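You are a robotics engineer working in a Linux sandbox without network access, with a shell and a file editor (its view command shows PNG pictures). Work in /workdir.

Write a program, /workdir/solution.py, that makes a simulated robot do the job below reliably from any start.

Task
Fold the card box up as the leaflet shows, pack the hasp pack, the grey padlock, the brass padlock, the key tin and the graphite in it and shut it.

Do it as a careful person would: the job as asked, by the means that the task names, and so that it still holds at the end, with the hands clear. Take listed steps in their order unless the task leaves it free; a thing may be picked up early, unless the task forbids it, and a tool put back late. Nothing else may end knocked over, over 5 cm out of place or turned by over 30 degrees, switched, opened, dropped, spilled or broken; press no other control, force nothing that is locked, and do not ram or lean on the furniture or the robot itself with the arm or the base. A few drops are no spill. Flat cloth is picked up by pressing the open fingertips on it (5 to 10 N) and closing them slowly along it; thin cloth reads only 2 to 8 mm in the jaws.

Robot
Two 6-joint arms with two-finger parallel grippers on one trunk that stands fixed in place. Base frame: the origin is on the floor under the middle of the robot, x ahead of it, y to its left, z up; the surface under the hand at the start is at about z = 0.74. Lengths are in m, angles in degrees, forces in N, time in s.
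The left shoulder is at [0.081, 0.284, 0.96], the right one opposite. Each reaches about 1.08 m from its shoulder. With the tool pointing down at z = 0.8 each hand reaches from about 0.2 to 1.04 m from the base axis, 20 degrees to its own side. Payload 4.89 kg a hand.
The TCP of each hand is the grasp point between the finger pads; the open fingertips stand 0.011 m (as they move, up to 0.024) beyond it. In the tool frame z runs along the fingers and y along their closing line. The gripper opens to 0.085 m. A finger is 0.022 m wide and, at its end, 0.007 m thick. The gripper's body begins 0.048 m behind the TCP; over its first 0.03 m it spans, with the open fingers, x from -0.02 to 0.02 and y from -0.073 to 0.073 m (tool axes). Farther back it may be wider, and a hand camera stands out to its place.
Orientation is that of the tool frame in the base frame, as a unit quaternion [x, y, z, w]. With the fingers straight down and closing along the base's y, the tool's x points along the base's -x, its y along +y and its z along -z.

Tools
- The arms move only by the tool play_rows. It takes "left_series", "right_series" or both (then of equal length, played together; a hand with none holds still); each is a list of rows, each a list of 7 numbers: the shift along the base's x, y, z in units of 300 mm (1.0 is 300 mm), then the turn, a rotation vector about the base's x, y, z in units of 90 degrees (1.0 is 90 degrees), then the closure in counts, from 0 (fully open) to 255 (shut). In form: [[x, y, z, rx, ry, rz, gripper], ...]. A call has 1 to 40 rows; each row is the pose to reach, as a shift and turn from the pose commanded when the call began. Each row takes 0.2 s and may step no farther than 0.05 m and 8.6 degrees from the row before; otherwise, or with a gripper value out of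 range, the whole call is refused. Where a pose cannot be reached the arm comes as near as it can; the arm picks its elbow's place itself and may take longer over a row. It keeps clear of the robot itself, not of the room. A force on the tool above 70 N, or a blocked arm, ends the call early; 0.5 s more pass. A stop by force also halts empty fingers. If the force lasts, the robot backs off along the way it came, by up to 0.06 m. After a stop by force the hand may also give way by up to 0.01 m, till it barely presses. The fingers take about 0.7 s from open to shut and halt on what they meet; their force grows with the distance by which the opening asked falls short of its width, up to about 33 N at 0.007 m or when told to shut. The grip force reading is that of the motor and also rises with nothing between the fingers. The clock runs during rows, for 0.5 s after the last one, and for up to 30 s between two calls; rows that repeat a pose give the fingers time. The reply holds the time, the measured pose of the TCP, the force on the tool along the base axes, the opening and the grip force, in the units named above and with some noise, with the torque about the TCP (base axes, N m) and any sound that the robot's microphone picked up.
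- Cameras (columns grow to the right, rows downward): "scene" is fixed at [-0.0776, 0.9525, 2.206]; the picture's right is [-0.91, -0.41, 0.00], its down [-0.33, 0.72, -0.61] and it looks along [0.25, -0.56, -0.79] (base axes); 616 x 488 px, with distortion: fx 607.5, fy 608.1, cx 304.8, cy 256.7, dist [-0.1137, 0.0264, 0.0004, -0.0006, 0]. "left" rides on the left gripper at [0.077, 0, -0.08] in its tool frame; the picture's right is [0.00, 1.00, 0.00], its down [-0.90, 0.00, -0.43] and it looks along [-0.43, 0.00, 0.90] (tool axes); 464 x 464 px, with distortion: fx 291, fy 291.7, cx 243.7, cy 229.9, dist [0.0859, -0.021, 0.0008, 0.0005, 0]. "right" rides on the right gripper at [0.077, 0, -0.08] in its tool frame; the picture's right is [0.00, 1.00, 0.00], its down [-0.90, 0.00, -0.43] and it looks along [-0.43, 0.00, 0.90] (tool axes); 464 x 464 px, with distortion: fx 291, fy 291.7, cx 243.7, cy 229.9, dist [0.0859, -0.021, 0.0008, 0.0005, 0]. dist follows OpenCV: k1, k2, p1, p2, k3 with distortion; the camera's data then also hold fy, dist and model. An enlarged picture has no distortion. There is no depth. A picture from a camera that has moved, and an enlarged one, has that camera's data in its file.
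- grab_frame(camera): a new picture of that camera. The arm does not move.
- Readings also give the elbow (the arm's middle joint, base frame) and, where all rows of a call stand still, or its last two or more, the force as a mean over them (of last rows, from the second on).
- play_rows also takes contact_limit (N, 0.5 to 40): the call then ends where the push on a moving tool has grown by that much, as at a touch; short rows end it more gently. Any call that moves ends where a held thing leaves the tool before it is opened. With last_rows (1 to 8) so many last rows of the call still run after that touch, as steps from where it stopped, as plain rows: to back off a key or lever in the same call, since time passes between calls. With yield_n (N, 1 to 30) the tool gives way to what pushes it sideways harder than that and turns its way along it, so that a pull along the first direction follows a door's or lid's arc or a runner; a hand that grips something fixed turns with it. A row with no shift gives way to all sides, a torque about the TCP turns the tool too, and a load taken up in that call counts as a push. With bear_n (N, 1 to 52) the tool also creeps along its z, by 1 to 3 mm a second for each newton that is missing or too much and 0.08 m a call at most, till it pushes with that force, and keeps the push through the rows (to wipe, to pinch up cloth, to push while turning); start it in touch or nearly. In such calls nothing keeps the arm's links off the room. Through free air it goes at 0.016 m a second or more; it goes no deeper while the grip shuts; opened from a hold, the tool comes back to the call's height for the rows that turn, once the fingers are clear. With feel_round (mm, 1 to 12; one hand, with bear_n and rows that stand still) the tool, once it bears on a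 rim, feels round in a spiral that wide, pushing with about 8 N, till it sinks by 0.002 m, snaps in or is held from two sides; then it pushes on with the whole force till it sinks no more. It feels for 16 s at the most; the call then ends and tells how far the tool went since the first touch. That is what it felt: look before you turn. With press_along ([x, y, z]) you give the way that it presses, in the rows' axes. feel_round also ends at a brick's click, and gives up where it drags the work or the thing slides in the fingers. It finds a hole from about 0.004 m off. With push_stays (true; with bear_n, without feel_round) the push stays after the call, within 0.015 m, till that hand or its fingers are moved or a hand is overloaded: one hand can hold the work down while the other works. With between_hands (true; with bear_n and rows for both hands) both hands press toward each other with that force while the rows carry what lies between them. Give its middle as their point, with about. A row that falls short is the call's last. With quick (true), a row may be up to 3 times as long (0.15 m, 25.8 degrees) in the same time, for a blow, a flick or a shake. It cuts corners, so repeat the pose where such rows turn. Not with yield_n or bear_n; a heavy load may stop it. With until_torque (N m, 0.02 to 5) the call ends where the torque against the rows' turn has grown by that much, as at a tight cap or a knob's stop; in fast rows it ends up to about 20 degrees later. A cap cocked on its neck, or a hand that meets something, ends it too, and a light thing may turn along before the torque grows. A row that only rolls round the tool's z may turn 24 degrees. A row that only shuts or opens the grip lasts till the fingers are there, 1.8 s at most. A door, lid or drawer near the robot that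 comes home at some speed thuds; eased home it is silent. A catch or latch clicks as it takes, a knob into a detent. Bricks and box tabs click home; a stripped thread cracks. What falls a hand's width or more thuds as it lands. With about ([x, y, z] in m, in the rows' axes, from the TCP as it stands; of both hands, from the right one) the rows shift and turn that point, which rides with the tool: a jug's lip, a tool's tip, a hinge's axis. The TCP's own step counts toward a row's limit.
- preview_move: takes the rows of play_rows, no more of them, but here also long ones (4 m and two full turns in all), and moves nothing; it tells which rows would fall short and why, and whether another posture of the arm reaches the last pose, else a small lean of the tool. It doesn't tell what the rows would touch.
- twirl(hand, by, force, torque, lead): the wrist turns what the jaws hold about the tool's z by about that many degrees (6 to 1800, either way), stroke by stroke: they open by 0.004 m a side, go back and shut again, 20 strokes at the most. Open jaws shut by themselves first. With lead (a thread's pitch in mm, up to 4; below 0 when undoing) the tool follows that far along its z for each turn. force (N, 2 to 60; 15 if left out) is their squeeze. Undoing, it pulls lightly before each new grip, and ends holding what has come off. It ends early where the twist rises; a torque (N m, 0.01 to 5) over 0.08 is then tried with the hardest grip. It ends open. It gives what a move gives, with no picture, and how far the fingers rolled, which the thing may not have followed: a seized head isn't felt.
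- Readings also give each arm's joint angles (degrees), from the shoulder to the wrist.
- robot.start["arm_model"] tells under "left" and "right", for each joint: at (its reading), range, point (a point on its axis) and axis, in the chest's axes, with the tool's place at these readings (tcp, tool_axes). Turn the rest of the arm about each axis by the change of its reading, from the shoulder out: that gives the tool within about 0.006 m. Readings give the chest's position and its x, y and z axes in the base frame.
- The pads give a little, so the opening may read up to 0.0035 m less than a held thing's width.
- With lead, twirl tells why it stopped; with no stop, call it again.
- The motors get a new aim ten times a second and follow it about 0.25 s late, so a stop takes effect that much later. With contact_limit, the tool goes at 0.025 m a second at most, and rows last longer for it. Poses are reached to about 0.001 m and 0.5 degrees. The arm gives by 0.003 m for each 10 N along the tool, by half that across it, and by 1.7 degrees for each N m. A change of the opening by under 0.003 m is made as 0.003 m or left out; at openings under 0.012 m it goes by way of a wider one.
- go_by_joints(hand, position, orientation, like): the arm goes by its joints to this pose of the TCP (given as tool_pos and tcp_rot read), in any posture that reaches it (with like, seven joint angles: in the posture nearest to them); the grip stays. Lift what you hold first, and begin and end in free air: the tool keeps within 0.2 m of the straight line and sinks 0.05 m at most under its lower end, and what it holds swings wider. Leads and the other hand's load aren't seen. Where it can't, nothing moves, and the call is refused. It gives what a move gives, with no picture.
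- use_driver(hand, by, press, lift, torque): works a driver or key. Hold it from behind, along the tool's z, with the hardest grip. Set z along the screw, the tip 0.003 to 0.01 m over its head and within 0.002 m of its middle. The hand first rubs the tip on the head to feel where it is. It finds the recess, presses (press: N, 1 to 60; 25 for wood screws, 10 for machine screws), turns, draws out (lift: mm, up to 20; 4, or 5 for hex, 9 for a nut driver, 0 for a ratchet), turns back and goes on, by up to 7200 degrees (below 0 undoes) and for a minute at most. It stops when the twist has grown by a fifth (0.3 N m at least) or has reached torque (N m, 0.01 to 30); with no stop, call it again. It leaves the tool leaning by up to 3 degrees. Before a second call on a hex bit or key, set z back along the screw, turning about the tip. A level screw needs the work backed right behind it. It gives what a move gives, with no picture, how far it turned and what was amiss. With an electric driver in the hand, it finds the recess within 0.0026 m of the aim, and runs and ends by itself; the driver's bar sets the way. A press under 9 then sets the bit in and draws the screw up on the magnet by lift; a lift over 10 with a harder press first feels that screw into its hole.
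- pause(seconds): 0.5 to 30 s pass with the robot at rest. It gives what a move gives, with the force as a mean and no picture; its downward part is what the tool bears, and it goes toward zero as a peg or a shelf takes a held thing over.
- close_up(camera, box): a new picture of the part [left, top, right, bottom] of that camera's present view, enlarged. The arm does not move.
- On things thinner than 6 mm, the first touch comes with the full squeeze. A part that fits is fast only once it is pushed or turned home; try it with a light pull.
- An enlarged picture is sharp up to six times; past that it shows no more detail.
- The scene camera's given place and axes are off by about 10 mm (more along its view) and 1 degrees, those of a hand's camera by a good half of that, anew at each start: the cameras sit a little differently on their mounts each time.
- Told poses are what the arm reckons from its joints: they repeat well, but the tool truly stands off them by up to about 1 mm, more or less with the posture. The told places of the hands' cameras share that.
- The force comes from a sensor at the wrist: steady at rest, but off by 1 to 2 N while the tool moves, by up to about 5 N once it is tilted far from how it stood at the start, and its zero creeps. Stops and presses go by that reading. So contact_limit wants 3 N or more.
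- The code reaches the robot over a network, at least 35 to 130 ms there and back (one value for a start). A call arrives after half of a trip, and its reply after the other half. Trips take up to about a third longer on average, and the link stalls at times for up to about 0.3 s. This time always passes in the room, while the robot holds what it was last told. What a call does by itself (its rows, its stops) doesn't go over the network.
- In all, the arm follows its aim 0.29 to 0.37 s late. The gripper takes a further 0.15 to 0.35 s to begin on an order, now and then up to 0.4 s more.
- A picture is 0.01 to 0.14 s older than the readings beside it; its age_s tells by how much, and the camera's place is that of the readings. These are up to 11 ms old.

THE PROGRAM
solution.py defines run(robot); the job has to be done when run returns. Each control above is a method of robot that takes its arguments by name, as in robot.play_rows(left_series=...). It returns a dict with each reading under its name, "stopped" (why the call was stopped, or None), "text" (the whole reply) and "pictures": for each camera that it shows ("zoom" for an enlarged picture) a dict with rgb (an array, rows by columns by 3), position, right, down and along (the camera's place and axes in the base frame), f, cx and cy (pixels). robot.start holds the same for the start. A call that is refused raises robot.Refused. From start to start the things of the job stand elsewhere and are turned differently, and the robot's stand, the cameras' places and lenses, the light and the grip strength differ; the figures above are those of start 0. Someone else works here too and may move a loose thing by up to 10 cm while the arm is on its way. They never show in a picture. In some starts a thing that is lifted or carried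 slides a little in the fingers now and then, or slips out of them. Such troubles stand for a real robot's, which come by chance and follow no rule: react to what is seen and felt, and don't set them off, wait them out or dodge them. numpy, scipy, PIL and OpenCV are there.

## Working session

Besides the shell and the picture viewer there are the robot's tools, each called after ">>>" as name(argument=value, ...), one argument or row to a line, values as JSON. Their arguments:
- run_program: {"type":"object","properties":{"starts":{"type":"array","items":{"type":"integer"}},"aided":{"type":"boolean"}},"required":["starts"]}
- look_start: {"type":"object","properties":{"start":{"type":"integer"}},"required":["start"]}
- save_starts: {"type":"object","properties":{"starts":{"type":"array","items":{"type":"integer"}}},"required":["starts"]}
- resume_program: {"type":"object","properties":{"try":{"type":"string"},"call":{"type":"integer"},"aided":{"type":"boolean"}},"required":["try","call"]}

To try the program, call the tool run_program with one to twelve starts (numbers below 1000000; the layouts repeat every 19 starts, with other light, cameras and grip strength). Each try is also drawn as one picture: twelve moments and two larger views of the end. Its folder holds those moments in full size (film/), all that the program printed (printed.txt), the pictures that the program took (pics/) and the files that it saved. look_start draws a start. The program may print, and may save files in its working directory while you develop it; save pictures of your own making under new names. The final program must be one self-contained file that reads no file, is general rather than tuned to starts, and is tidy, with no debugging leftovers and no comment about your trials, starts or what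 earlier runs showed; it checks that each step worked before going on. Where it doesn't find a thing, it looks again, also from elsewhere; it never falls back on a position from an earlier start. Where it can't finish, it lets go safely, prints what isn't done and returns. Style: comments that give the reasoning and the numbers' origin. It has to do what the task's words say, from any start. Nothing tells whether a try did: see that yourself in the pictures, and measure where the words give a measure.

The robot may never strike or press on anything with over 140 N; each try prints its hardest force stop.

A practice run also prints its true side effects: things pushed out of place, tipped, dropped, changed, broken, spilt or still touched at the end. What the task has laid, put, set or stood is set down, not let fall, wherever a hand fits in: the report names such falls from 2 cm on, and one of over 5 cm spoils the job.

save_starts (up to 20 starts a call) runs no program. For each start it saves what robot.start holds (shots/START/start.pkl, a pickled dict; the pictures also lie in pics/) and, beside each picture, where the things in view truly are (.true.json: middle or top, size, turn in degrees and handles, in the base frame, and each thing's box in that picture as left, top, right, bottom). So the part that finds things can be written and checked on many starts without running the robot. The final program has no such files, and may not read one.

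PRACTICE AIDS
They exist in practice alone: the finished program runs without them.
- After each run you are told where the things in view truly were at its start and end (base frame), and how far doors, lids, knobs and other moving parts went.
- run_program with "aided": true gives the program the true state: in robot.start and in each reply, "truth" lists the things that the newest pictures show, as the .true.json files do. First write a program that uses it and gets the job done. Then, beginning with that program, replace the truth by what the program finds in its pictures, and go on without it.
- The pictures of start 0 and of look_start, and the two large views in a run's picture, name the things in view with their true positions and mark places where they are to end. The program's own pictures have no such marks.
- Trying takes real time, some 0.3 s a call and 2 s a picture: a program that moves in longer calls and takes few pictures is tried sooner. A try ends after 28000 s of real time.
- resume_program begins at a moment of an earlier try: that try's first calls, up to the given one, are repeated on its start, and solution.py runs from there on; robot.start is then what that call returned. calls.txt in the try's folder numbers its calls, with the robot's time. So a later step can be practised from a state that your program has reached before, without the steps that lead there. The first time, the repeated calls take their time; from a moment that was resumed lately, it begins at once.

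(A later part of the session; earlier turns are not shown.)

>>> run_program(
  starts=[14,6,1,2,3,4,7,8,12,13,15,18],
  aided=true,
)

```text
start 14: the program ran to its end; ended at 1070 s after 522 calls; force stops 0; side effects: none; picture: runs/054_start14/film.png
truly, at the start (base frame, m): card box middle [0.425, -0.21, 0.741], turned -7.0 degrees; hasp pack middle [0.577, 0.237, 0.76], turned 83.0 degrees; card box inside top [0.425, -0.208, 0.743], turned -7.0 degrees; grey padlock middle [0.671, 0.304, 0.76], turned 83.0 degrees; brass padlock middle [0.662, 0.216, 0.759], turned 83.0 degrees; key tin middle [0.556, 0.343, 0.76], turned 83.0 degrees; graphite middle [0.508, 0.253, 0.76], turned 83.0 degrees; box leaflet middle [0.721, -0.2, 0.873], turned -87.0 degrees; card box right back ear middle [0.565, -0.114, 0.741], turned to 0.0 degrees (shut 90.0, open 0.0); card box right side middle [0.55, -0.226, 0.741], turned to 0.0 degrees (shut 90.0, open 0.0); card box right lid wing middle [0.569, -0.001, 0.741], turned to 0.0 degrees (shut 90.0, open 0.0); card box right front ear middle [0.535, -0.34, 0.741], turned to -0.0 degrees (shut 90.0, open 0.0); card box back wall middle [0.44, -0.097, 0.741], turned to -0.0 degrees (shut 90.0, open 0.0); shed set board middle [0.593, 0.273, 0.745], turned 83.0 degrees; card box lid middle [0.454, 0.011, 0.741], turned to 0.0 degrees (shut 90.0, open 0.0); card box front wall middle [0.411, -0.323, 0.741], turned to -0.0 degrees (shut 90.0, open 0.0)
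truly, at the end (base frame, m): card box middle [0.403, -0.507, 0.741], turned -12.0 degrees; hasp pack middle [0.354, -0.529, 0.752], turned -12.0 degrees; card box inside top [0.403, -0.505, 0.743], turned -12.0 degrees; grey padlock middle [0.361, -0.455, 0.752], turned -12.0 degrees; brass padlock middle [0.419, -0.473, 0.751], turned -12.0 degrees; key tin middle [0.444, -0.558, 0.752], turned -109.0 degrees; graphite middle [0.469, -0.485, 0.752], turned -103.0 degrees; card box lid flap middle [0.453, -0.269, 0.898], turned to 61.1 degrees (shut 90.0, open 0.0); card box right lid wing middle [0.536, -0.35, 0.832], turned to 88.8 degrees (shut 90.0, open 0.0); card box lid middle [0.443, -0.318, 0.817], turned to 31.8 degrees (shut 90.0, open 0.0); card box right back ear middle [0.494, -0.435, 0.766], turned to 83.2 degrees (shut 90.0, open 0.0); card box left lid wing middle [0.347, -0.31, 0.832], turned to 94.0 degrees (shut 90.0, open 0.0); card box right side middle [0.503, -0.528, 0.766], turned to 89.5 degrees (shut 90.0, open 0.0); box leaflet middle [0.721, -0.2, 0.873], turned -87.0 degrees; card box back wall middle [0.426, -0.397, 0.748], turned to 15.8 degrees (shut 90.0, open 0.0); card box wall top middle [0.385, -0.591, 0.79], turned to 93.1 degrees (shut 90.0, open 0.0)
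truly, parts that move: card box right back ear turns from 90 (shut) to 0 (open) degrees: 0 at the start, -27 to 155.4 on the way, 83.2 at the end; card box right side turns from 90 (shut) to 0 (open) degrees: 0 at the start, 0 to 145.8 on the way, 89.5 at the end; card box right lid wing turns from 90 (shut) to 0 (open) degrees: 0 at the start, 0 to 158.7 on the way, 88.8 at the end; card box right front ear turns from 90 (shut) to 0 (open) degrees: -0 at the start, -27.1 to 153 on the way, 89.6 at the end; card box back wall turns from 90 (shut) to 0 (open) degrees: -0 at the start, -1.6 to 90.6 on the way, 15.8 at the end; card box lid turns from 90 (shut) to 0 (open) degrees: 0 at the start, -5 to 67.4 on the way, 31.8 at the end; card box front wall turns from 90 (shut) to 0 (open) degrees: -0 at the start, -0 to 90.6 on the way, 89.4 at the end; card box lid flap turns from 90 (shut) to 0 (open) degrees: 0 at the start, 0 to 107.8 on the way, 61.1 at the end

start 6: the program ran to its end; ended at 817 s after 418 calls; force stops 0; side effects: none; picture: runs/054_start6/film.png
truly, at the start (base frame, m): card box middle [0.466, -0.265, 0.741], turned 141.0 degrees; hasp pack middle [0.434, 0.123, 0.76], turned 29.0 degrees; card box inside top [0.464, -0.266, 0.743], turned 141.0 degrees; grey padlock middle [0.544, 0.086, 0.76], turned 29.0 degrees; brass padlock middle [0.468, 0.041, 0.759], turned 29.0 degrees; key tin middle [0.508, 0.202, 0.76], turned 29.0 degrees; graphite middle [0.407, 0.188, 0.76], turned 29.0 degrees; shed set board middle [0.473, 0.131, 0.745], turned 29.0 degrees; card box left side middle [0.564, -0.344, 0.741], turned to 0.0 degrees (shut 90.0, open 0.0); card box left front ear middle [0.636, -0.254, 0.741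], turned to -0.0 degrees (shut 90.0, open 0.0); card box left back ear middle [0.493, -0.432, 0.741], turned to 0.0 degrees (shut 90.0, open 0.0); box leaflet middle [0.801, -0.149, 0.873], turned -94.0 degrees; card box front wall middle [0.537, -0.176, 0.741], turned to -0.0 degrees (shut 90.0, open 0.0); card box wall top middle [0.554, -0.154, 0.741], turned to -0.0 degrees (shut 90.0, open 0.0); card box inner wall middle [0.572, -0.133, 0.741], turned to -0.0 degrees (shut 90.0, open 0.0); card box back wall middle [0.394, -0.353, 0.741], turned to -0.0 degrees (shut 90.0, open 0.0)
truly, at the end (base frame, m): card box inside top [0.503, -0.162, 0.743], turned -180.0 degrees; card box wall top middle [0.503, -0.074, 0.791], turned to 89.6 degrees (shut 90.0, open 0.0); card box back wall middle [0.504, -0.249, 0.766], turned to 90.0 degrees (shut 90.0, open 0.0); card box front wall middle [0.503, -0.071, 0.766], turned to 89.4 degrees (shut 90.0, open 0.0); card box inner wall middle [0.503, -0.078, 0.766], turned to 89.5 degrees (shut 90.0, open 0.0); card box lid middle [0.503, -0.165, 0.787], turned to 92.3 degrees (shut 90.0, open 0.0); card box lid flap middle [0.503, -0.081, 0.764], turned to 87.9 degrees (shut 90.0, open 0.0); card box left lid wing middle [0.599, -0.162, 0.768], turned to 94.3 degrees (shut 90.0, open 0.0); card box left side middle [0.605, -0.159, 0.766], turned to 89.4 degrees (shut 90.0, open 0.0); box leaflet middle [0.801, -0.149, 0.873], turned -94.0 degrees; card box right lid wing middle [0.407, -0.163, 0.768], turned to 93.0 degrees (shut 90.0, open 0.0); card box right side middle [0.402, -0.161, 0.766], turned to 89.4 degrees (shut 90.0, open 0.0); shed set board middle [0.473, 0.131, 0.745], turned 29.0 degrees
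truly, parts that move: card box left side turns from 90 (shut) to 0 (open) degrees: 0 at the start, 0 to 145.7 on the way, 89.4 at the end; card box left front ear turns from 90 (shut) to 0 (open) degrees: -0 at the start, -26.7 to 154.3 on the way, 89.6 at the end; card box left back ear turns from 90 (shut) to 0 (open) degrees: 0 at the start, -26.6 to 157.3 on the way, 89.6 at the end; card box front wall turns from 90 (shut) to 0 (open) degrees: -0 at the start, -0 to 90.6 on the way, 89.4 at the end; card box wall top turns from 90 (shut) to 0 (open) degrees: -0 at the start, -0 to 95 on the way, 89.6 at the end; card box inner wall turns from 90 (shut) to 0 (open) degrees: -0 at the start, -0 to 123.3 on the way, 89.5 at the end; card box back wall turns from 90 (shut) to 0 (open) degrees: -0 at the start, -0.1 to 90.5 on the way, 90 at the end; card box lid turns from 90 (shut) to 0 (open) degrees: -0 at the start, -1.1 to 92.3 on the way, 92.3 at the end

start 1: the program ran to its end; ended at 792 s after 387 calls; force stops 0; side effects: none; picture: runs/054_start1/film.png
truly, at the start (base frame, m): card box middle [0.457, -0.227, 0.741], turned 176.0 degrees; hasp pack middle [0.599, 0.169, 0.76], turned -113.0 degrees; card box inside top [0.457, -0.229, 0.743], turned 176.0 degrees; grey padlock middle [0.489, 0.131, 0.76], turned -113.0 degrees; brass padlock middle [0.522, 0.213, 0.759], turned -113.0 degrees; key tin middle [0.588, 0.061, 0.76], turned -113.0 degrees; graphite middle [0.66, 0.133, 0.76], turned -113.0 degrees; box leaflet middle [0.779, -0.274, 0.873], turned -92.0 degrees; shed set board middle [0.572, 0.138, 0.745], turned -113.0 degrees; card box left side middle [0.583, -0.235, 0.741], turned to 0.0 degrees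 (shut 90.0, open 0.0); card box left back ear middle [0.576, -0.348, 0.741], turned to 0.0 degrees (shut 90.0, open 0.0); card box left front ear middle [0.59, -0.121, 0.741], turned to -0.0 degrees (shut 90.0, open 0.0); card box back wall middle [0.45, -0.341, 0.741], turned to -0.0 degrees (shut 90.0, open 0.0); card box left lid wing middle [0.559, -0.46, 0.741], turned to 0.0 degrees (shut 90.0, open 0.0); card box front wall middle [0.464, -0.114, 0.741], turned to -0.0 degrees (shut 90.0, open 0.0); card box wall top middle [0.466, -0.086, 0.741], turned to -0.0 degrees (shut 90.0, open 0.0)
truly, at the end (base frame, m): card box inside top [0.493, -0.161, 0.743], turned -180.0 degrees; card box wall top middle [0.493, -0.073, 0.79], turned to 91.7 degrees (shut 90.0, open 0.0); card box back wall middle [0.493, -0.249, 0.766], turned to 89.8 degrees (shut 90.0, open 0.0); card box front wall middle [0.493, -0.07, 0.766], turned to 89.4 degrees (shut 90.0, open 0.0); card box inner wall middle [0.493, -0.077, 0.766], turned to 87.4 degrees (shut 90.0, open 0.0); card box lid middle [0.493, -0.165, 0.787], turned to 92.4 degrees (shut 90.0, open 0.0); card box lid flap middle [0.493, -0.081, 0.764], turned to 87.7 degrees (shut 90.0, open 0.0); card box left lid wing middle [0.588, -0.162, 0.768], turned to 94.9 degrees (shut 90.0, open 0.0); card box left side middle [0.595, -0.159, 0.766], turned to 89.4 degrees (shut 90.0, open 0.0); box leaflet middle [0.779, -0.274, 0.873], turned -92.0 degrees; card box right lid wing middle [0.397, -0.162, 0.768], turned to 94.0 degrees (shut 90.0, open 0.0); shed set board middle [0.572, 0.138, 0.745], turned -113.0 degrees; card box right side middle [0.391, -0.16, 0.766], turned to 89.4 degrees (shut 90.0, open 0.0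)
truly, parts that move: card box left side turns from 90 (shut) to 0 (open) degrees: 0 at the start, 0 to 146.5 on the way, 89.4 at the end; card box left back ear turns from 90 (shut) to 0 (open) degrees: 0 at the start, -27.9 to 155.8 on the way, 89.6 at the end; card box left front ear turns from 90 (shut) to 0 (open) degrees: -0 at the start, -27.9 to 155.4 on the way, 89.6 at the end; card box back wall turns from 90 (shut) to 0 (open) degrees: -0 at the start, -0.3 to 90.5 on the way, 89.8 at the end; card box left lid wing turns from 90 (shut) to 0 (open) degrees: 0 at the start, 0 to 158.9 on the way, 94.9 at the end; card box front wall turns from 90 (shut) to 0 (open) degrees: -0 at the start, -0 to 90.5 on the way, 89.4 at the end; card box wall top turns from 90 (shut) to 0 (open) degrees: -0 at the start, -0 to 95 on the way, 91.7 at the end; card box lid turns from 90 (shut) to 0 (open) degrees: 0 at the start, -5.4 to 92.4 on the way, 92.4 at the end

start 2: the program ran to its end; ended at 746 s after 374 calls; force stops 0; side effects: none; picture: runs/054_start2/film.png
truly, at the start (base frame, m): card box middle [0.448, -0.11, 0.741], turned -151.0 degrees; hasp pack middle [0.643, 0.223, 0.76], turned -151.0 degrees; card box inside top [0.449, -0.112, 0.743], turned -151.0 degrees; grey padlock middle [0.534, 0.261, 0.76], turned -151.0 degrees; brass padlock middle [0.61, 0.304, 0.759], turned -151.0 degrees; key tin middle [0.568, 0.144, 0.76], turned -151.0 degrees; graphite middle [0.669, 0.157, 0.76], turned -151.0 degrees; shed set board middle [0.604, 0.215, 0.745], turned -151.0 degrees; box leaflet middle [0.803, -0.197, 0.873], turned -86.0 degrees; card box left back ear middle [0.613, -0.148, 0.741], turned to 0.0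 degrees (shut 90.0, open 0.0); card box left side middle [0.558, -0.049, 0.741], turned to 0.0 degrees (shut 90.0, open 0.0); card box back wall middle [0.503, -0.21, 0.741], turned to -0.0 degrees (shut 90.0, open 0.0); card box left lid wing middle [0.659, -0.251, 0.741], turned to 0.0 degrees (shut 90.0, open 0.0); card box lid middle [0.556, -0.305, 0.741], turned to 0.0 degrees (shut 90.0, open 0.0); card box left front ear middle [0.502, 0.051, 0.741], turned to -0.0 degrees (shut 90.0, open 0.0); card box front wall middle [0.392, -0.011, 0.741], turned to -0.0 degrees (shut 90.0, open 0.0)
truly, at the end (base frame, m): card box inside top [0.506, -0.16, 0.743], turned -180.0 degrees; card box wall top middle [0.505, -0.072, 0.791], turned to 89.6 degrees (shut 90.0, open 0.0); card box back wall middle [0.506, -0.248, 0.766], turned to 87.6 degrees (shut 90.0, open 0.0); card box lid middle [0.506, -0.165, 0.787], turned to 94.7 degrees (shut 90.0, open 0.0); card box front wall middle [0.505, -0.069, 0.766], turned to 89.4 degrees (shut 90.0, open 0.0); card box inner wall middle [0.505, -0.076, 0.766], turned to 89.6 degrees (shut 90.0, open 0.0); card box lid flap middle [0.505, -0.08, 0.764], turned to 85.1 degrees (shut 90.0, open 0.0); card box left lid wing middle [0.602, -0.162, 0.768], turned to 93.0 degrees (shut 90.0, open 0.0); card box left side middle [0.608, -0.157, 0.766], turned to 89.6 degrees (shut 90.0, open 0.0); box leaflet middle [0.803, -0.197, 0.873], turned -86.0 degrees; card box right lid wing middle [0.41, -0.163, 0.768], turned to 93.0 degrees (shut 90.0, open 0.0); card box right side middle [0.404, -0.158, 0.766], turned to 89.6 degrees (shut 90.0, open 0.0); shed set board middle [0.604, 0.215, 0.745], turned -152.0 degrees
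truly, parts that move: card box left back ear turns from 90 (shut) to 0 (open) degrees: 0 at the start, -27.9 to 154.8 on the way, 89.4 at the end; card box left side turns from 90 (shut) to 0 (open) degrees: 0 at the start, 0 to 146.6 on the way, 89.6 at the end; card box back wall turns from 90 (shut) to 0 (open) degrees: -0 at the start, -0.2 to 90.5 on the way, 87.6 at the end; card box left lid wing turns from 90 (shut) to 0 (open) degrees: 0 at the start, 0 to 157.6 on the way, 93 at the end; card box lid turns from 90 (shut) to 0 (open) degrees: 0 at the start, -2.7 to 94.7 on the way, 94.7 at the end; card box left front ear turns from 90 (shut) to 0 (open) degrees: -0 at the start, -27.9 to 153.9 on the way, 89.6 at the end; card box front wall turns from 90 (shut) to 0 (open) degrees: -0 at the start, -0 to 90.5 on the way, 89.4 at the end; card box lid flap turns from 90 (shut) to 0 (open) degrees: 0 at the start, 0 to 108.8 on the way, 85.1 at the end

start 3: the program ran to its end; ended at 736 s after 361 calls; force stops 0; side effects: none; picture: runs/054_start3/film.png
truly, at the start (base frame, m): card box middle [0.444, -0.171, 0.741], turned -156.0 degrees; hasp pack middle [0.656, 0.231, 0.76], turned 124.0 degrees; card box inside top [0.444, -0.173, 0.743], turned -156.0 degrees; grey padlock middle [0.682, 0.344, 0.76], turned 124.0 degrees; brass padlock middle [0.734, 0.273, 0.759], turned 124.0 degrees; key tin middle [0.57, 0.298, 0.76], turned 124.0 degrees; graphite middle [0.593, 0.198, 0.76], turned 124.0 degrees; box leaflet middle [0.797, -0.158, 0.873], turned -93.0 degrees; card box left back ear middle [0.604, -0.225, 0.741], turned to 0.0 degrees (shut 90.0, open 0.0); card box left side middle [0.559, -0.121, 0.741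], turned to 0.0 degrees (shut 90.0, open 0.0); shed set board middle [0.644, 0.27, 0.745], turned 124.0 degrees; card box back wall middle [0.489, -0.276, 0.741], turned to -0.0 degrees (shut 90.0, open 0.0); card box left lid wing middle [0.64, -0.332, 0.741], turned to 0.0 degrees (shut 90.0, open 0.0); card box left front ear middle [0.513, -0.016, 0.741], turned to -0.0 degrees (shut 90.0, open 0.0); card box lid middle [0.532, -0.375, 0.741], turned to 0.0 degrees (shut 90.0, open 0.0); card box front wall middle [0.398, -0.067, 0.741], turned to -0.0 degrees (shut 90.0, open 0.0)
truly, at the end (base frame, m): card box inside top [0.507, -0.157, 0.743], turned -180.0 degrees; card box wall top middle [0.506, -0.069, 0.791], turned to 90.5 degrees (shut 90.0, open 0.0); card box back wall middle [0.507, -0.244, 0.766], turned to 90.0 degrees (shut 90.0, open 0.0); card box front wall middle [0.506, -0.066, 0.766], turned to 89.4 degrees (shut 90.0, open 0.0); card box inner wall middle [0.506, -0.073, 0.766], turned to 88.7 degrees (shut 90.0, open 0.0); card box lid middle [0.507, -0.16, 0.787], turned to 92.3 degrees (shut 90.0, open 0.0); card box lid flap middle [0.506, -0.076, 0.764], turned to 87.9 degrees (shut 90.0, open 0.0); card box left lid wing middle [0.602, -0.157, 0.768], turned to 94.2 degrees (shut 90.0, open 0.0); card box left side middle [0.608, -0.154, 0.766], turned to 89.4 degrees (shut 90.0, open 0.0); box leaflet middle [0.797, -0.158, 0.873], turned -93.0 degrees; card box right lid wing middle [0.411, -0.158, 0.768], turned to 94.2 degrees (shut 90.0, open 0.0); card box right side middle [0.405, -0.156, 0.766], turned to 89.4 degrees (shut 90.0, open 0.0); shed set board middle [0.644, 0.27, 0.745], turned 124.0 degrees
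truly, parts that move: card box left back ear turns from 90 (shut) to 0 (open) degrees: 0 at the start, -26.7 to 156.2 on the way, 89.6 at the end; card box left side turns from 90 (shut) to 0 (open) degrees: 0 at the start, 0 to 145.7 on the way, 89.4 at the end; card box back wall turns from 90 (shut) to 0 (open) degrees: -0 at the start, -0.5 to 90.5 on the way, 90 at the end; card box left lid wing turns from 90 (shut) to 0 (open) degrees: 0 at the start, 0 to 157.7 on the way, 94.2 at the end; card box left front ear turns from 90 (shut) to 0 (open) degrees: -0 at the start, -26.8 to 153.3 on the way, 89.6 at the end; card box lid turns from 90 (shut) to 0 (open) degrees: 0 at the start, -3.9 to 92.3 on the way, 92.3 at the end; card box front wall turns from 90 (shut) to 0 (open) degrees: -0 at the start, -0 to 90.6 on the way, 89.4 at the end; card box right back ear turns from 90 (shut) to 0 (open) degrees: 0 at the start, -24.4 to 153.5 on the way, 89.6 at the end

start 4: the program ran to its end; ended at 807 s after 383 calls; force stops 0; side effects: none; picture: runs/054_start4/film.png
truly, at the start (base frame, m): card box middle [0.46, -0.265, 0.741], turned -170.0 degrees; hasp pack middle [0.65, 0.154, 0.76], turned -131.0 degrees; card box inside top [0.461, -0.267, 0.743], turned -170.0 degrees; grey padlock middle [0.534, 0.152, 0.76], turned -131.0 degrees; brass padlock middle [0.59, 0.219, 0.759], turned -131.0 degrees; key tin middle [0.607, 0.055, 0.76], turned -131.0 degrees; graphite middle [0.697, 0.102, 0.76], turned -131.0 degrees; box leaflet middle [0.789, -0.33, 0.873], turned -90.0 degrees; card box left back ear middle [0.603, -0.356, 0.741], turned to 0.0 degrees (shut 90.0, open 0.0); card box left side middle [0.585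, -0.244, 0.741], turned to 0.0 degrees (shut 90.0, open 0.0); card box left lid wing middle [0.612, -0.468, 0.741], turned to 0.0 degrees (shut 90.0, open 0.0); card box back wall middle [0.479, -0.378, 0.741], turned to -0.0 degrees (shut 90.0, open 0.0); shed set board middle [0.616, 0.134, 0.745], turned -131.0 degrees; card box left front ear middle [0.565, -0.131, 0.741], turned to -0.0 degrees (shut 90.0, open 0.0); card box lid middle [0.497, -0.485, 0.741], turned to 0.0 degrees (shut 90.0, open 0.0); card box front wall middle [0.441, -0.153, 0.741], turned to -0.0 degrees (shut 90.0, open 0.0)
truly, at the end (base frame, m): card box inside top [0.496, -0.179, 0.743], turned -180.0 degrees; card box wall top middle [0.495, -0.091, 0.791], turned to 90.5 degrees (shut 90.0, open 0.0); card box back wall middle [0.496, -0.267, 0.766], turned to 87.7 degrees (shut 90.0, open 0.0); card box lid middle [0.496, -0.184, 0.787], turned to 94.5 degrees (shut 90.0, open 0.0); card box front wall middle [0.495, -0.088, 0.766], turned to 89.4 degrees (shut 90.0, open 0.0); card box inner wall middle [0.495, -0.095, 0.766], turned to 88.6 degrees (shut 90.0, open 0.0); card box lid flap middle [0.495, -0.099, 0.764], turned to 85.2 degrees (shut 90.0, open 0.0); card box left lid wing middle [0.591, -0.181, 0.768], turned to 93.9 degrees (shut 90.0, open 0.0); card box left side middle [0.597, -0.176, 0.766], turned to 89.6 degrees (shut 90.0, open 0.0); box leaflet middle [0.789, -0.33, 0.873], turned -90.0 degrees; card box right lid wing middle [0.399, -0.182, 0.768], turned to 91.4 degrees (shut 90.0, open 0.0); card box right side middle [0.394, -0.178, 0.766], turned to 89.6 degrees (shut 90.0, open 0.0); shed set board middle [0.616, 0.134, 0.745], turned -131.0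 degrees
truly, parts that move: card box left back ear turns from 90 (shut) to 0 (open) degrees: 0 at the start, -27.2 to 155.5 on the way, 89.4 at the end; card box left side turns from 90 (shut) to 0 (open) degrees: 0 at the start, 0 to 145.9 on the way, 89.6 at the end; card box left lid wing turns from 90 (shut) to 0 (open) degrees: 0 at the start, 0 to 158.9 on the way, 93.9 at the end; card box back wall turns from 90 (shut) to 0 (open) degrees: -0 at the start, -0.4 to 90.5 on the way, 87.7 at the end; card box left front ear turns from 90 (shut) to 0 (open) degrees: -0 at the start, -27.3 to 153.9 on the way, 89.6 at the end; card box lid turns from 90 (shut) to 0 (open) degrees: 0 at the start, -5.2 to 94.5 on the way, 94.5 at the end; card box front wall turns from 90 (shut) to 0 (open) degrees: -0 at the start, -0 to 90.5 on the way, 89.4 at the end; card box wall top turns from 90 (shut) to 0 (open) degrees: -0 at the start, -0 to 95 on the way, 90.5 at the end

start 7: the program ran to its end; ended at 877 s after 423 calls; force stops 0; side effects: none; picture: runs/054_start7/film.png
truly, at the start (base frame, m): card box middle [0.455, -0.202, 0.741], turned 175.0 degrees; hasp pack middle [0.593, 0.303, 0.76], turned -44.0 degrees; card box inside top [0.455, -0.203, 0.743], turned 175.0 degrees; grey padlock middle [0.59, 0.187, 0.76], turned -44.0 degrees; brass padlock middle [0.525, 0.246, 0.759], turned -44.0 degrees; key tin middle [0.69, 0.255, 0.76], turned -44.0 degrees; graphite middle [0.647, 0.348, 0.76], turned -44.0 degrees; card box left side middle [0.58, -0.212, 0.741], turned to 0.0 degrees (shut 90.0, open 0.0); card box left front ear middle [0.59, -0.097, 0.741], turned to -0.0 degrees (shut 90.0, open 0.0); card box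 front wall middle [0.464, -0.088, 0.741], turned to -0.0 degrees (shut 90.0, open 0.0); card box wall top middle [0.466, -0.06, 0.741], turned to -0.0 degrees (shut 90.0, open 0.0); shed set board middle [0.612, 0.268, 0.745], turned -44.0 degrees; card box inner wall middle [0.469, -0.033, 0.741], turned to -0.0 degrees (shut 90.0, open 0.0); card box left back ear middle [0.571, -0.325, 0.741], turned to 0.0 degrees (shut 90.0, open 0.0); box leaflet middle [0.805, -0.199, 0.873], turned -78.0 degrees; card box back wall middle [0.445, -0.315, 0.741], turned to -0.0 degrees (shut 90.0, open 0.0)
truly, at the end (base frame, m): card box inside top [0.508, -0.159, 0.743], turned -180.0 degrees; card box wall top middle [0.508, -0.071, 0.791], turned to 90.1 degrees (shut 90.0, open 0.0); card box back wall middle [0.508, -0.247, 0.766], turned to 87.8 degrees (shut 90.0, open 0.0); card box front wall middle [0.508, -0.068, 0.766], turned to 89.4 degrees (shut 90.0, open 0.0); card box lid middle [0.508, -0.164, 0.787], turned to 94.5 degrees (shut 90.0, open 0.0); card box inner wall middle [0.508, -0.075, 0.766], turned to 89.1 degrees (shut 90.0, open 0.0); card box lid flap middle [0.508, -0.079, 0.764], turned to 85.3 degrees (shut 90.0, open 0.0); card box left lid wing middle [0.604, -0.161, 0.768], turned to 93.7 degrees (shut 90.0, open 0.0); card box left side middle [0.61, -0.157, 0.766], turned to 89.6 degrees (shut 90.0, open 0.0); box leaflet middle [0.805, -0.199, 0.873], turned -78.0 degrees; card box right lid wing middle [0.412, -0.162, 0.768], turned to 93.0 degrees (shut 90.0, open 0.0); card box right side middle [0.406, -0.157, 0.766], turned to 89.6 degrees (shut 90.0, open 0.0); shed set board middle [0.612, 0.268, 0.745], turned -44.0 degrees
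truly, parts that move: card box left side turns from 90 (shut) to 0 (open) degrees: 0 at the start, 0 to 145.4 on the way, 89.6 at the end; card box left front ear turns from 90 (shut) to 0 (open) degrees: -0 at the start, -25.7 to 153.9 on the way, 89.6 at the end; card box front wall turns from 90 (shut) to 0 (open) degrees: -0 at the start, -0 to 90.5 on the way, 89.4 at the end; card box wall top turns from 90 (shut) to 0 (open) degrees: -0 at the start, -0 to 95 on the way, 90.1 at the end; card box inner wall turns from 90 (shut) to 0 (open) degrees: -0 at the start, -0 to 121.5 on the way, 89.1 at the end; card box left back ear turns from 90 (shut) to 0 (open) degrees: 0 at the start, -25.7 to 156 on the way, 89.4 at the end; card box back wall turns from 90 (shut) to 0 (open) degrees: -0 at the start, -0.4 to 90.5 on the way, 87.8 at the end; card box left lid wing turns from 90 (shut) to 0 (open) degrees: 0 at the start, 0 to 158.4 on the way, 93.7 at the end

start 8: the program ran to its end; ended at 764 s after 367 calls; force stops 0; side effects: none; picture: runs/054_start8/film.png
truly, at the start (base frame, m): card box middle [0.492, -0.162, 0.741], turned 179.0 degrees; hasp pack middle [0.557, 0.122, 0.76], turned 105.0 degrees; card box inside top [0.492, -0.164, 0.743], turned 179.0 degrees; grey padlock middle [0.62, 0.22, 0.76], turned 105.0 degrees; brass padlock middle [0.645, 0.135, 0.759], turned 105.0 degrees; key tin middle [0.499, 0.213, 0.76], turned 105.0 degrees; graphite middle [0.488, 0.112, 0.76], turned 105.0 degrees; card box left back ear middle [0.616, -0.278, 0.741], turned to 0.0 degrees (shut 90.0, open 0.0); card box left lid wing middle [0.604, -0.39, 0.741], turned to 0.0 degrees (shut 90.0, open 0.0); card box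 left side middle [0.619, -0.165, 0.741], turned to 0.0 degrees (shut 90.0, open 0.0); card box back wall middle [0.49, -0.276, 0.741], turned to -0.0 degrees (shut 90.0, open 0.0); card box lid middle [0.488, -0.385, 0.741], turned to 0.0 degrees (shut 90.0, open 0.0); box leaflet middle [0.919, -0.169, 0.873], turned -108.0 degrees; card box left front ear middle [0.621, -0.05, 0.741], turned to -0.0 degrees (shut 90.0, open 0.0); shed set board middle [0.559, 0.162, 0.745], turned 105.0 degrees; card box lid flap middle [0.486, -0.489, 0.741], turned to 0.0 degrees (shut 90.0, open 0.0)
truly, at the end (base frame, m): card box inside top [0.513, -0.159, 0.743], turned 180.0 degrees; card box wall top middle [0.513, -0.071, 0.791], turned to 88.8 degrees (shut 90.0, open 0.0); card box back wall middle [0.512, -0.247, 0.766], turned to 90.0 degrees (shut 90.0, open 0.0); card box front wall middle [0.513, -0.068, 0.766], turned to 89.4 degrees (shut 90.0, open 0.0); card box inner wall middle [0.513, -0.075, 0.767], turned to 90.4 degrees (shut 90.0, open 0.0); card box lid middle [0.513, -0.162, 0.787], turned to 92.2 degrees (shut 90.0, open 0.0); card box lid flap middle [0.513, -0.079, 0.764], turned to 88.0 degrees (shut 90.0, open 0.0); card box left lid wing middle [0.608, -0.16, 0.768], turned to 94.6 degrees (shut 90.0, open 0.0); card box left side middle [0.615, -0.158, 0.766], turned to 89.4 degrees (shut 90.0, open 0.0); card box right lid wing middle [0.417, -0.16, 0.768], turned to 92.3 degrees (shut 90.0, open 0.0); card box right side middle [0.411, -0.157, 0.766], turned to 89.4 degrees (shut 90.0, open 0.0); shed set board middle [0.559, 0.162, 0.745], turned 105.0 degrees; box leaflet middle [0.919, -0.169, 0.873], turned -108.0 degrees
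truly, parts that move: card box left back ear turns from 90 (shut) to 0 (open) degrees: 0 at the start, -27.9 to 154.8 on the way, 89.6 at the end; card box left lid wing turns from 90 (shut) to 0 (open) degrees: 0 at the start, 0 to 158.5 on the way, 94.6 at the end; card box left side turns from 90 (shut) to 0 (open) degrees: 0 at the start, 0 to 146.5 on the way, 89.4 at the end; card box back wall turns from 90 (shut) to 0 (open) degrees: -0 at the start, -0.3 to 90.5 on the way, 90 at the end; card box lid turns from 90 (shut) to 0 (open) degrees: 0 at the start, -0.6 to 92.2 on the way, 92.2 at the end; card box left front ear turns from 90 (shut) to 0 (open) degrees: -0 at the start, -27.9 to 154.1 on the way, 89.6 at the end; card box lid flap turns from 90 (shut) to 0 (open) degrees: 0 at the start, 0 to 109.2 on the way, 88 at the end; card box inner wall turns from 90 (shut) to 0 (open) degrees: -0 at the start, -0 to 122.5 on the way, 90.4 at the end

start 12: the program ran to its end; ended at 819 s after 384 calls; force stops 0; side effects: none; picture: runs/054_start12/film.png
truly, at the start (base frame, m): card box middle [0.408, -0.21, 0.741], turned 158.0 degrees; hasp pack middle [0.555, 0.17, 0.76], turned -180.0 degrees; card box inside top [0.407, -0.212, 0.743], turned 158.0 degrees; grey padlock middle [0.477, 0.255, 0.76], turned -180.0 degrees; brass padlock middle [0.565, 0.258, 0.759], turned -180.0 degrees; key tin middle [0.452, 0.136, 0.76], turned -180.0 degrees; graphite middle [0.548, 0.1, 0.76], turned -180.0 degrees; box leaflet middle [0.769, -0.163, 0.873], turned -92.0 degrees; card box left front ear middle [0.567, -0.15, 0.741], turned to -0.0 degrees (shut 90.0, open 0.0); shed set board middle [0.517, 0.182, 0.745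], turned -180.0 degrees; card box left side middle [0.525, -0.257, 0.741], turned to 0.0 degrees (shut 90.0, open 0.0); card box wall top middle [0.46, -0.079, 0.741], turned to -0.0 degrees (shut 90.0, open 0.0); card box inner wall middle [0.47, -0.053, 0.741], turned to -0.0 degrees (shut 90.0, open 0.0); card box front wall middle [0.45, -0.105, 0.741], turned to -0.0 degrees (shut 90.0, open 0.0); card box left back ear middle [0.483, -0.362, 0.741], turned to 0.0 degrees (shut 90.0, open 0.0); card box right front ear middle [0.333, -0.057, 0.741], turned to -0.0 degrees (shut 90.0, open 0.0)
truly, at the end (base frame, m): card box inside top [0.493, -0.157, 0.743], turned 180.0 degrees; card box wall top middle [0.494, -0.069, 0.79], turned to 91.5 degrees (shut 90.0, open 0.0); card box front wall middle [0.494, -0.066, 0.766], turned to 89.4 degrees (shut 90.0, open 0.0); card box back wall middle [0.493, -0.244, 0.766], turned to 90.0 degrees (shut 90.0, open 0.0); card box inner wall middle [0.494, -0.073, 0.766], turned to 87.7 degrees (shut 90.0, open 0.0); card box lid middle [0.493, -0.16, 0.787], turned to 92.3 degrees (shut 90.0, open 0.0); card box lid flap middle [0.494, -0.076, 0.764], turned to 87.9 degrees (shut 90.0, open 0.0); card box left lid wing middle [0.589, -0.158, 0.768], turned to 93.9 degrees (shut 90.0, open 0.0); card box left side middle [0.595, -0.155, 0.766], turned to 89.4 degrees (shut 90.0, open 0.0); box leaflet middle [0.769, -0.163, 0.873], turned -92.0 degrees; card box right lid wing middle [0.397, -0.157, 0.768], turned to 93.4 degrees (shut 90.0, open 0.0); card box right side middle [0.392, -0.154, 0.766], turned to 89.4 degrees (shut 90.0, open 0.0); shed set board middle [0.517, 0.182, 0.745], turned -180.0 degrees
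truly, parts that move: card box left front ear turns from 90 (shut) to 0 (open) degrees: -0 at the start, -26.4 to 154.1 on the way, 89.6 at the end; card box left side turns from 90 (shut) to 0 (open) degrees: 0 at the start, 0 to 145.6 on the way, 89.4 at the end; card box wall top turns from 90 (shut) to 0 (open) degrees: -0 at the start, -0 to 95 on the way, 91.5 at the end; card box inner wall turns from 90 (shut) to 0 (open) degrees: -0 at the start, -0 to 121.2 on the way, 87.7 at the end; card box front wall turns from 90 (shut) to 0 (open) degrees: -0 at the start, -0 to 90.4 on the way, 89.4 at the end; card box left back ear turns from 90 (shut) to 0 (open) degrees: 0 at the start, -26.4 to 156.1 on the way, 89.6 at the end; card box right front ear turns from 90 (shut) to 0 (open) degrees: -0 at the start, -27.3 to 153.2 on the way, 89.6 at the end; card box back wall turns from 90 (shut) to 0 (open) degrees: -0 at the start, -0.2 to 90.5 on the way, 90 at the end

start 13: the program ran to its end; ended at 777 s after 372 calls; force stops 0; side effects: none; picture: runs/054_start13/film.png
truly, at the start (base frame, m): card box middle [0.466, -0.139, 0.741], turned -155.0 degrees; hasp pack middle [0.387, 0.235, 0.76], turned -3.0 degrees; card box inside top [0.466, -0.14, 0.743], turned -155.0 degrees; grey padlock middle [0.46, 0.145, 0.76], turned -3.0 degrees; brass padlock middle [0.372, 0.148, 0.759], turned -3.0 degrees; key tin middle [0.491, 0.262, 0.76], turned -3.0 degrees; graphite middle [0.399, 0.304, 0.76], turned -3.0 degrees; card box left side middle [0.58, -0.085, 0.741], turned to 0.0 degrees (shut 90.0, open 0.0); box leaflet middle [0.797, -0.067, 0.873], turned -79.0 degrees; card box left back ear middle [0.628, -0.187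, 0.741], turned to 0.0 degrees (shut 90.0, open 0.0); card box left front ear middle [0.53, 0.019, 0.741], turned to -0.0 degrees (shut 90.0, open 0.0); shed set board middle [0.424, 0.221, 0.745], turned -3.0 degrees; card box front wall middle [0.417, -0.036, 0.741], turned to -0.0 degrees (shut 90.0, open 0.0); card box back wall middle [0.514, -0.241, 0.741], turned to -0.0 degrees (shut 90.0, open 0.0); card box wall top middle [0.405, -0.011, 0.741], turned to -0.0 degrees (shut 90.0, open 0.0); card box inner wall middle [0.393, 0.014, 0.741], turned to -0.0 degrees (shut 90.0, open 0.0)
truly, at the end (base frame, m): card box middle [0.511, -0.16, 0.741], turned -179.0 degrees; card box inside top [0.511, -0.161, 0.743], turned -179.0 degrees; card box wall top middle [0.509, -0.074, 0.79], turned to 91.0 degrees (shut 90.0, open 0.0); card box back wall middle [0.513, -0.25, 0.766], turned to 87.8 degrees (shut 90.0, open 0.0); card box lid middle [0.511, -0.167, 0.787], turned to 94.4 degrees (shut 90.0, open 0.0); card box front wall middle [0.509, -0.07, 0.766], turned to 89.4 degrees (shut 90.0, open 0.0); card box inner wall middle [0.509, -0.078, 0.766], turned to 88.2 degrees (shut 90.0, open 0.0); card box lid flap middle [0.509, -0.082, 0.764], turned to 85.3 degrees (shut 90.0, open 0.0); card box left lid wing middle [0.607, -0.162, 0.768], turned to 93.4 degrees (shut 90.0, open 0.0); card box left side middle [0.612, -0.157, 0.766], turned to 89.6 degrees (shut 90.0, open 0.0); box leaflet middle [0.797, -0.067, 0.873], turned -79.0 degrees; card box right lid wing middle [0.415, -0.166, 0.768], turned to 93.1 degrees (shut 90.0, open 0.0); card box right side middle [0.409, -0.162, 0.766], turned to 89.6 degrees (shut 90.0, open 0.0); shed set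 board middle [0.424, 0.221, 0.745], turned -3.0 degrees
truly, parts that move: card box left side turns from 90 (shut) to 0 (open) degrees: 0 at the start, 0 to 145.3 on the way, 89.6 at the end; card box left back ear turns from 90 (shut) to 0 (open) degrees: 0 at the start, -25.5 to 156.1 on the way, 89.4 at the end; card box left front ear turns from 90 (shut) to 0 (open) degrees: -0 at the start, -25.6 to 154.2 on the way, 89.6 at the end; card box front wall turns from 90 (shut) to 0 (open) degrees: -0 at the start, -0 to 90.6 on the way, 89.4 at the end; card box back wall turns from 90 (shut) to 0 (open) degrees: -0 at the start, -0.2 to 90.5 on the way, 87.8 at the end; card box wall top turns from 90 (shut) to 0 (open) degrees: -0 at the start, -0 to 95 on the way, 91 at the end; card box inner wall turns from 90 (shut) to 0 (open) degrees: -0 at the start, -0 to 122.3 on the way, 88.2 at the end; card box lid turns from 90 (shut) to 0 (open) degrees: 0 at the start, -4.9 to 94.4 on the way, 94.4 at the end

start 15: the program ran to its end; ended at 762 s after 395 calls; force stops 0; side effects: none; picture: runs/054_start15/film.png
truly, at the start (base frame, m): card box middle [0.482, -0.174, 0.741], turned -167.0 degrees; hasp pack middle [0.654, 0.168, 0.76], turned -105.0 degrees; card box inside top [0.482, -0.176, 0.743], turned -167.0 degrees; grey padlock middle [0.551, 0.115, 0.76], turned -105.0 degrees; brass padlock middle [0.572, 0.201, 0.759], turned -105.0 degrees; key tin middle [0.659, 0.06, 0.76], turned -105.0 degrees; graphite middle [0.72, 0.142, 0.76], turned -105.0 degrees; box leaflet middle [0.834, -0.323, 0.873], turned -90.0 degrees; card box left back ear middle [0.63, -0.257, 0.741], turned to 0.0 degrees (shut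 90.0, open 0.0); card box left side middle [0.605, -0.146, 0.741], turned to 0.0 degrees (shut 90.0, open 0.0); card box left lid wing middle [0.645, -0.369, 0.741], turned to 0.0 degrees (shut 90.0, open 0.0); card box back wall middle [0.507, -0.285, 0.741], turned to -0.0 degrees (shut 90.0, open 0.0); card box lid middle [0.531, -0.391, 0.741], turned to 0.0 degrees (shut 90.0, open 0.0); card box left front ear middle [0.579, -0.034, 0.741], turned to -0.0 degrees (shut 90.0, open 0.0); shed set board middle [0.633, 0.135, 0.745], turned -105.0 degrees; card box lid flap middle [0.554, -0.493, 0.741], turned to 0.0 degrees (shut 90.0, open 0.0)
truly, at the end (base frame, m): card box inside top [0.515, -0.161, 0.743], turned 180.0 degrees; card box wall top middle [0.515, -0.073, 0.791], turned to 89.9 degrees (shut 90.0, open 0.0); card box back wall middle [0.515, -0.248, 0.766], turned to 90.0 degrees (shut 90.0, open 0.0); card box front wall middle [0.515, -0.07, 0.766], turned to 89.4 degrees (shut 90.0, open 0.0); card box inner wall middle [0.515, -0.077, 0.766], turned to 89.3 degrees (shut 90.0, open 0.0); card box lid middle [0.515, -0.164, 0.787], turned to 92.3 degrees (shut 90.0, open 0.0); card box lid flap middle [0.515, -0.08, 0.764], turned to 87.9 degrees (shut 90.0, open 0.0); card box left lid wing middle [0.61, -0.161, 0.768], turned to 94.0 degrees (shut 90.0, open 0.0); card box left side middle [0.616, -0.159, 0.766], turned to 89.4 degrees (shut 90.0, open 0.0); box leaflet middle [0.834, -0.323, 0.873], turned -90.0 degrees; card box right lid wing middle [0.419, -0.161, 0.768], turned to 93.9 degrees (shut 90.0, open 0.0); shed set board middle [0.633, 0.135, 0.745], turned -105.0 degrees; card box right side middle [0.413, -0.159, 0.766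], turned to 89.4 degrees (shut 90.0, open 0.0)
truly, parts that move: card box left back ear turns from 90 (shut) to 0 (open) degrees: 0 at the start, -26.9 to 154.2 on the way, 89.6 at the end; card box left side turns from 90 (shut) to 0 (open) degrees: 0 at the start, 0 to 145.8 on the way, 89.4 at the end; card box left lid wing turns from 90 (shut) to 0 (open) degrees: 0 at the start, 0 to 157.5 on the way, 94 at the end; card box back wall turns from 90 (shut) to 0 (open) degrees: -0 at the start, -0.3 to 90.5 on the way, 90 at the end; card box lid turns from 90 (shut) to 0 (open) degrees: 0 at the start, -3.9 to 92.3 on the way, 92.3 at the end; card box left front ear turns from 90 (shut) to 0 (open) degrees: -0 at the start, -26.9 to 153 on the way, 89.6 at the end; card box lid flap turns from 90 (shut) to 0 (open) degrees: 0 at the start, 0 to 107.5 on the way, 87.9 at the end; card box right back ear turns from 90 (shut) to 0 (open) degrees: 0 at the start, -26.9 to 156.9 on the way, 89.6 at the end

start 18: the program ran to its end; ended at 793 s after 392 calls; force stops 0; side effects: none; picture: runs/054_start18/film.png
truly, at the start (base frame, m): card box middle [0.52, -0.228, 0.741], turned 156.0 degrees; hasp pack middle [0.639, 0.111, 0.76], turned 123.0 degrees; card box inside top [0.52, -0.23, 0.743], turned 156.0 degrees; grey padlock middle [0.668, 0.223, 0.76], turned 123.0 degrees; brass padlock middle [0.718, 0.15, 0.759], turned 123.0 degrees; key tin middle [0.555, 0.179, 0.76], turned 123.0 degrees; graphite middle [0.576, 0.079, 0.76], turned 123.0 degrees; box leaflet middle [0.865, -0.249, 0.873], turned -102.0 degrees; card box left side middle [0.635, -0.281, 0.741], turned to 0.0 degrees (shut 90.0, open 0.0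); shed set board middle [0.628, 0.149, 0.745], turned 123.0 degrees; card box left back ear middle [0.588, -0.384, 0.741], turned to 0.0 degrees (shut 90.0, open 0.0); card box left front ear middle [0.683, -0.176, 0.741], turned to -0.0 degrees (shut 90.0, open 0.0); card box left lid wing middle [0.533, -0.482, 0.741], turned to 0.0 degrees (shut 90.0, open 0.0); card box back wall middle [0.473, -0.332, 0.741], turned to -0.0 degrees (shut 90.0, open 0.0); card box front wall middle [0.567, -0.125, 0.741], turned to -0.0 degrees (shut 90.0, open 0.0); card box wall top middle [0.579, -0.099, 0.741], turned to -0.0 degrees (shut 90.0, open 0.0)
truly, at the end (base frame, m): card box inside top [0.515, -0.162, 0.743], turned 180.0 degrees; card box wall top middle [0.515, -0.075, 0.79], turned to 90.6 degrees (shut 90.0, open 0.0); card box back wall middle [0.515, -0.25, 0.766], turned to 90.0 degrees (shut 90.0, open 0.0); card box front wall middle [0.515, -0.071, 0.766], turned to 89.4 degrees (shut 90.0, open 0.0); card box inner wall middle [0.515, -0.079, 0.766], turned to 88.6 degrees (shut 90.0, open 0.0); card box lid middle [0.515, -0.166, 0.787], turned to 92.3 degrees (shut 90.0, open 0.0); card box lid flap middle [0.515, -0.082, 0.764], turned to 87.9 degrees (shut 90.0, open 0.0); card box left lid wing middle [0.611, -0.163, 0.768], turned to 94.5 degrees (shut 90.0, open 0.0); card box left side middle [0.617, -0.161, 0.766], turned to 89.4 degrees (shut 90.0, open 0.0); card box right lid wing middle [0.42, -0.163, 0.768], turned to 94.9 degrees (shut 90.0, open 0.0); card box right side middle [0.414, -0.16, 0.766], turned to 89.4 degrees (shut 90.0, open 0.0); shed set board middle [0.628, 0.149, 0.745], turned 123.0 degrees; box leaflet middle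 [0.865, -0.249, 0.873], turned -102.0 degrees
truly, parts that move: card box left side turns from 90 (shut) to 0 (open) degrees: 0 at the start, 0 to 146.4 on the way, 89.4 at the end; card box left back ear turns from 90 (shut) to 0 (open) degrees: 0 at the start, -27.9 to 155.4 on the way, 89.6 at the end; card box left front ear turns from 90 (shut) to 0 (open) degrees: -0 at the start, -27.9 to 153.5 on the way, 89.6 at the end; card box left lid wing turns from 90 (shut) to 0 (open) degrees: 0 at the start, 0 to 158.3 on the way, 94.5 at the end; card box back wall turns from 90 (shut) to 0 (open) degrees: -0 at the start, -0.4 to 90.5 on the way, 90 at the end; card box front wall turns from 90 (shut) to 0 (open) degrees: -0 at the start, -0 to 90.5 on the way, 89.4 at the end; card box wall top turns from 90 (shut) to 0 (open) degrees: -0 at the start, -0 to 95 on the way, 90.6 at the end; card box right side turns from 90 (shut) to 0 (open) degrees: 0 at the start, 0 to 146.7 on the way, 89.4 at the end
```

```bash
cd /workdir && python3 tools/sumry.py 054
```

```text
054_start1 DONE 792.0 1127 | 1:slide 3:click46 7:slide lid 92.5
054_start2 DONE 745.6 1099 | 1:slide 3:click46 14:t111 14:t118 lid 92.5
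054_start3 DONE 735.8 1076 | 1:slide 3:click46 lid 93.0
054_start4 DONE 807.1 1178 | 1:slide 3:click46 7:pry 14:t111 lid 92.5
054_start6 DONE 816.5 1237 | 1:slide 3:rolled 3:rolled 3:click40 7:slide lid 92.5
054_start7 DONE 876.3 1254 | 1:slide 3:click46 9:RETRY(stopped in row 5 (left hand): the held thing left ) 9:g 13:RETRY(stopped in row 21 (left hand): the held thing left) 13:RETRY(stopped in row 10 (left hand): the force on the to) 13:RETRY(stopped in row 10 (left hand): the force on the to) 13:g 14:t111 14:t118 lid 93.0
054_start8 DONE 763.5 1130 | 1:slide 3:click40 7:slide lid 93.0
054_start12 DONE 818.8 1174 | 1:slide 3:slide 3:click40 4:slide lid 92.5
054_start13 DONE 776.7 1180 | 1:slide 3:click46 14:t111 14:t118 lid 93.0
054_start14 FAILED@14 <run_path>.Trouble: it did not work in 4 attempts | 1:slide 2:slide 3:rolled 3:click40 4:slide 7:slide 12:g 13:g 14:t111 14:t118 14:RETRY(the lid jams) lid None 14:t104 lid None 14:t104 lid None 14:t104 lid None
054_start15 DONE 761.9 1104 | 1:slide 3:slide 3:click46 7:slide lid 91.5
054_start18 DONE 792.8 1129 | 2:slide 3:click40 7:slide lid 91.5
```

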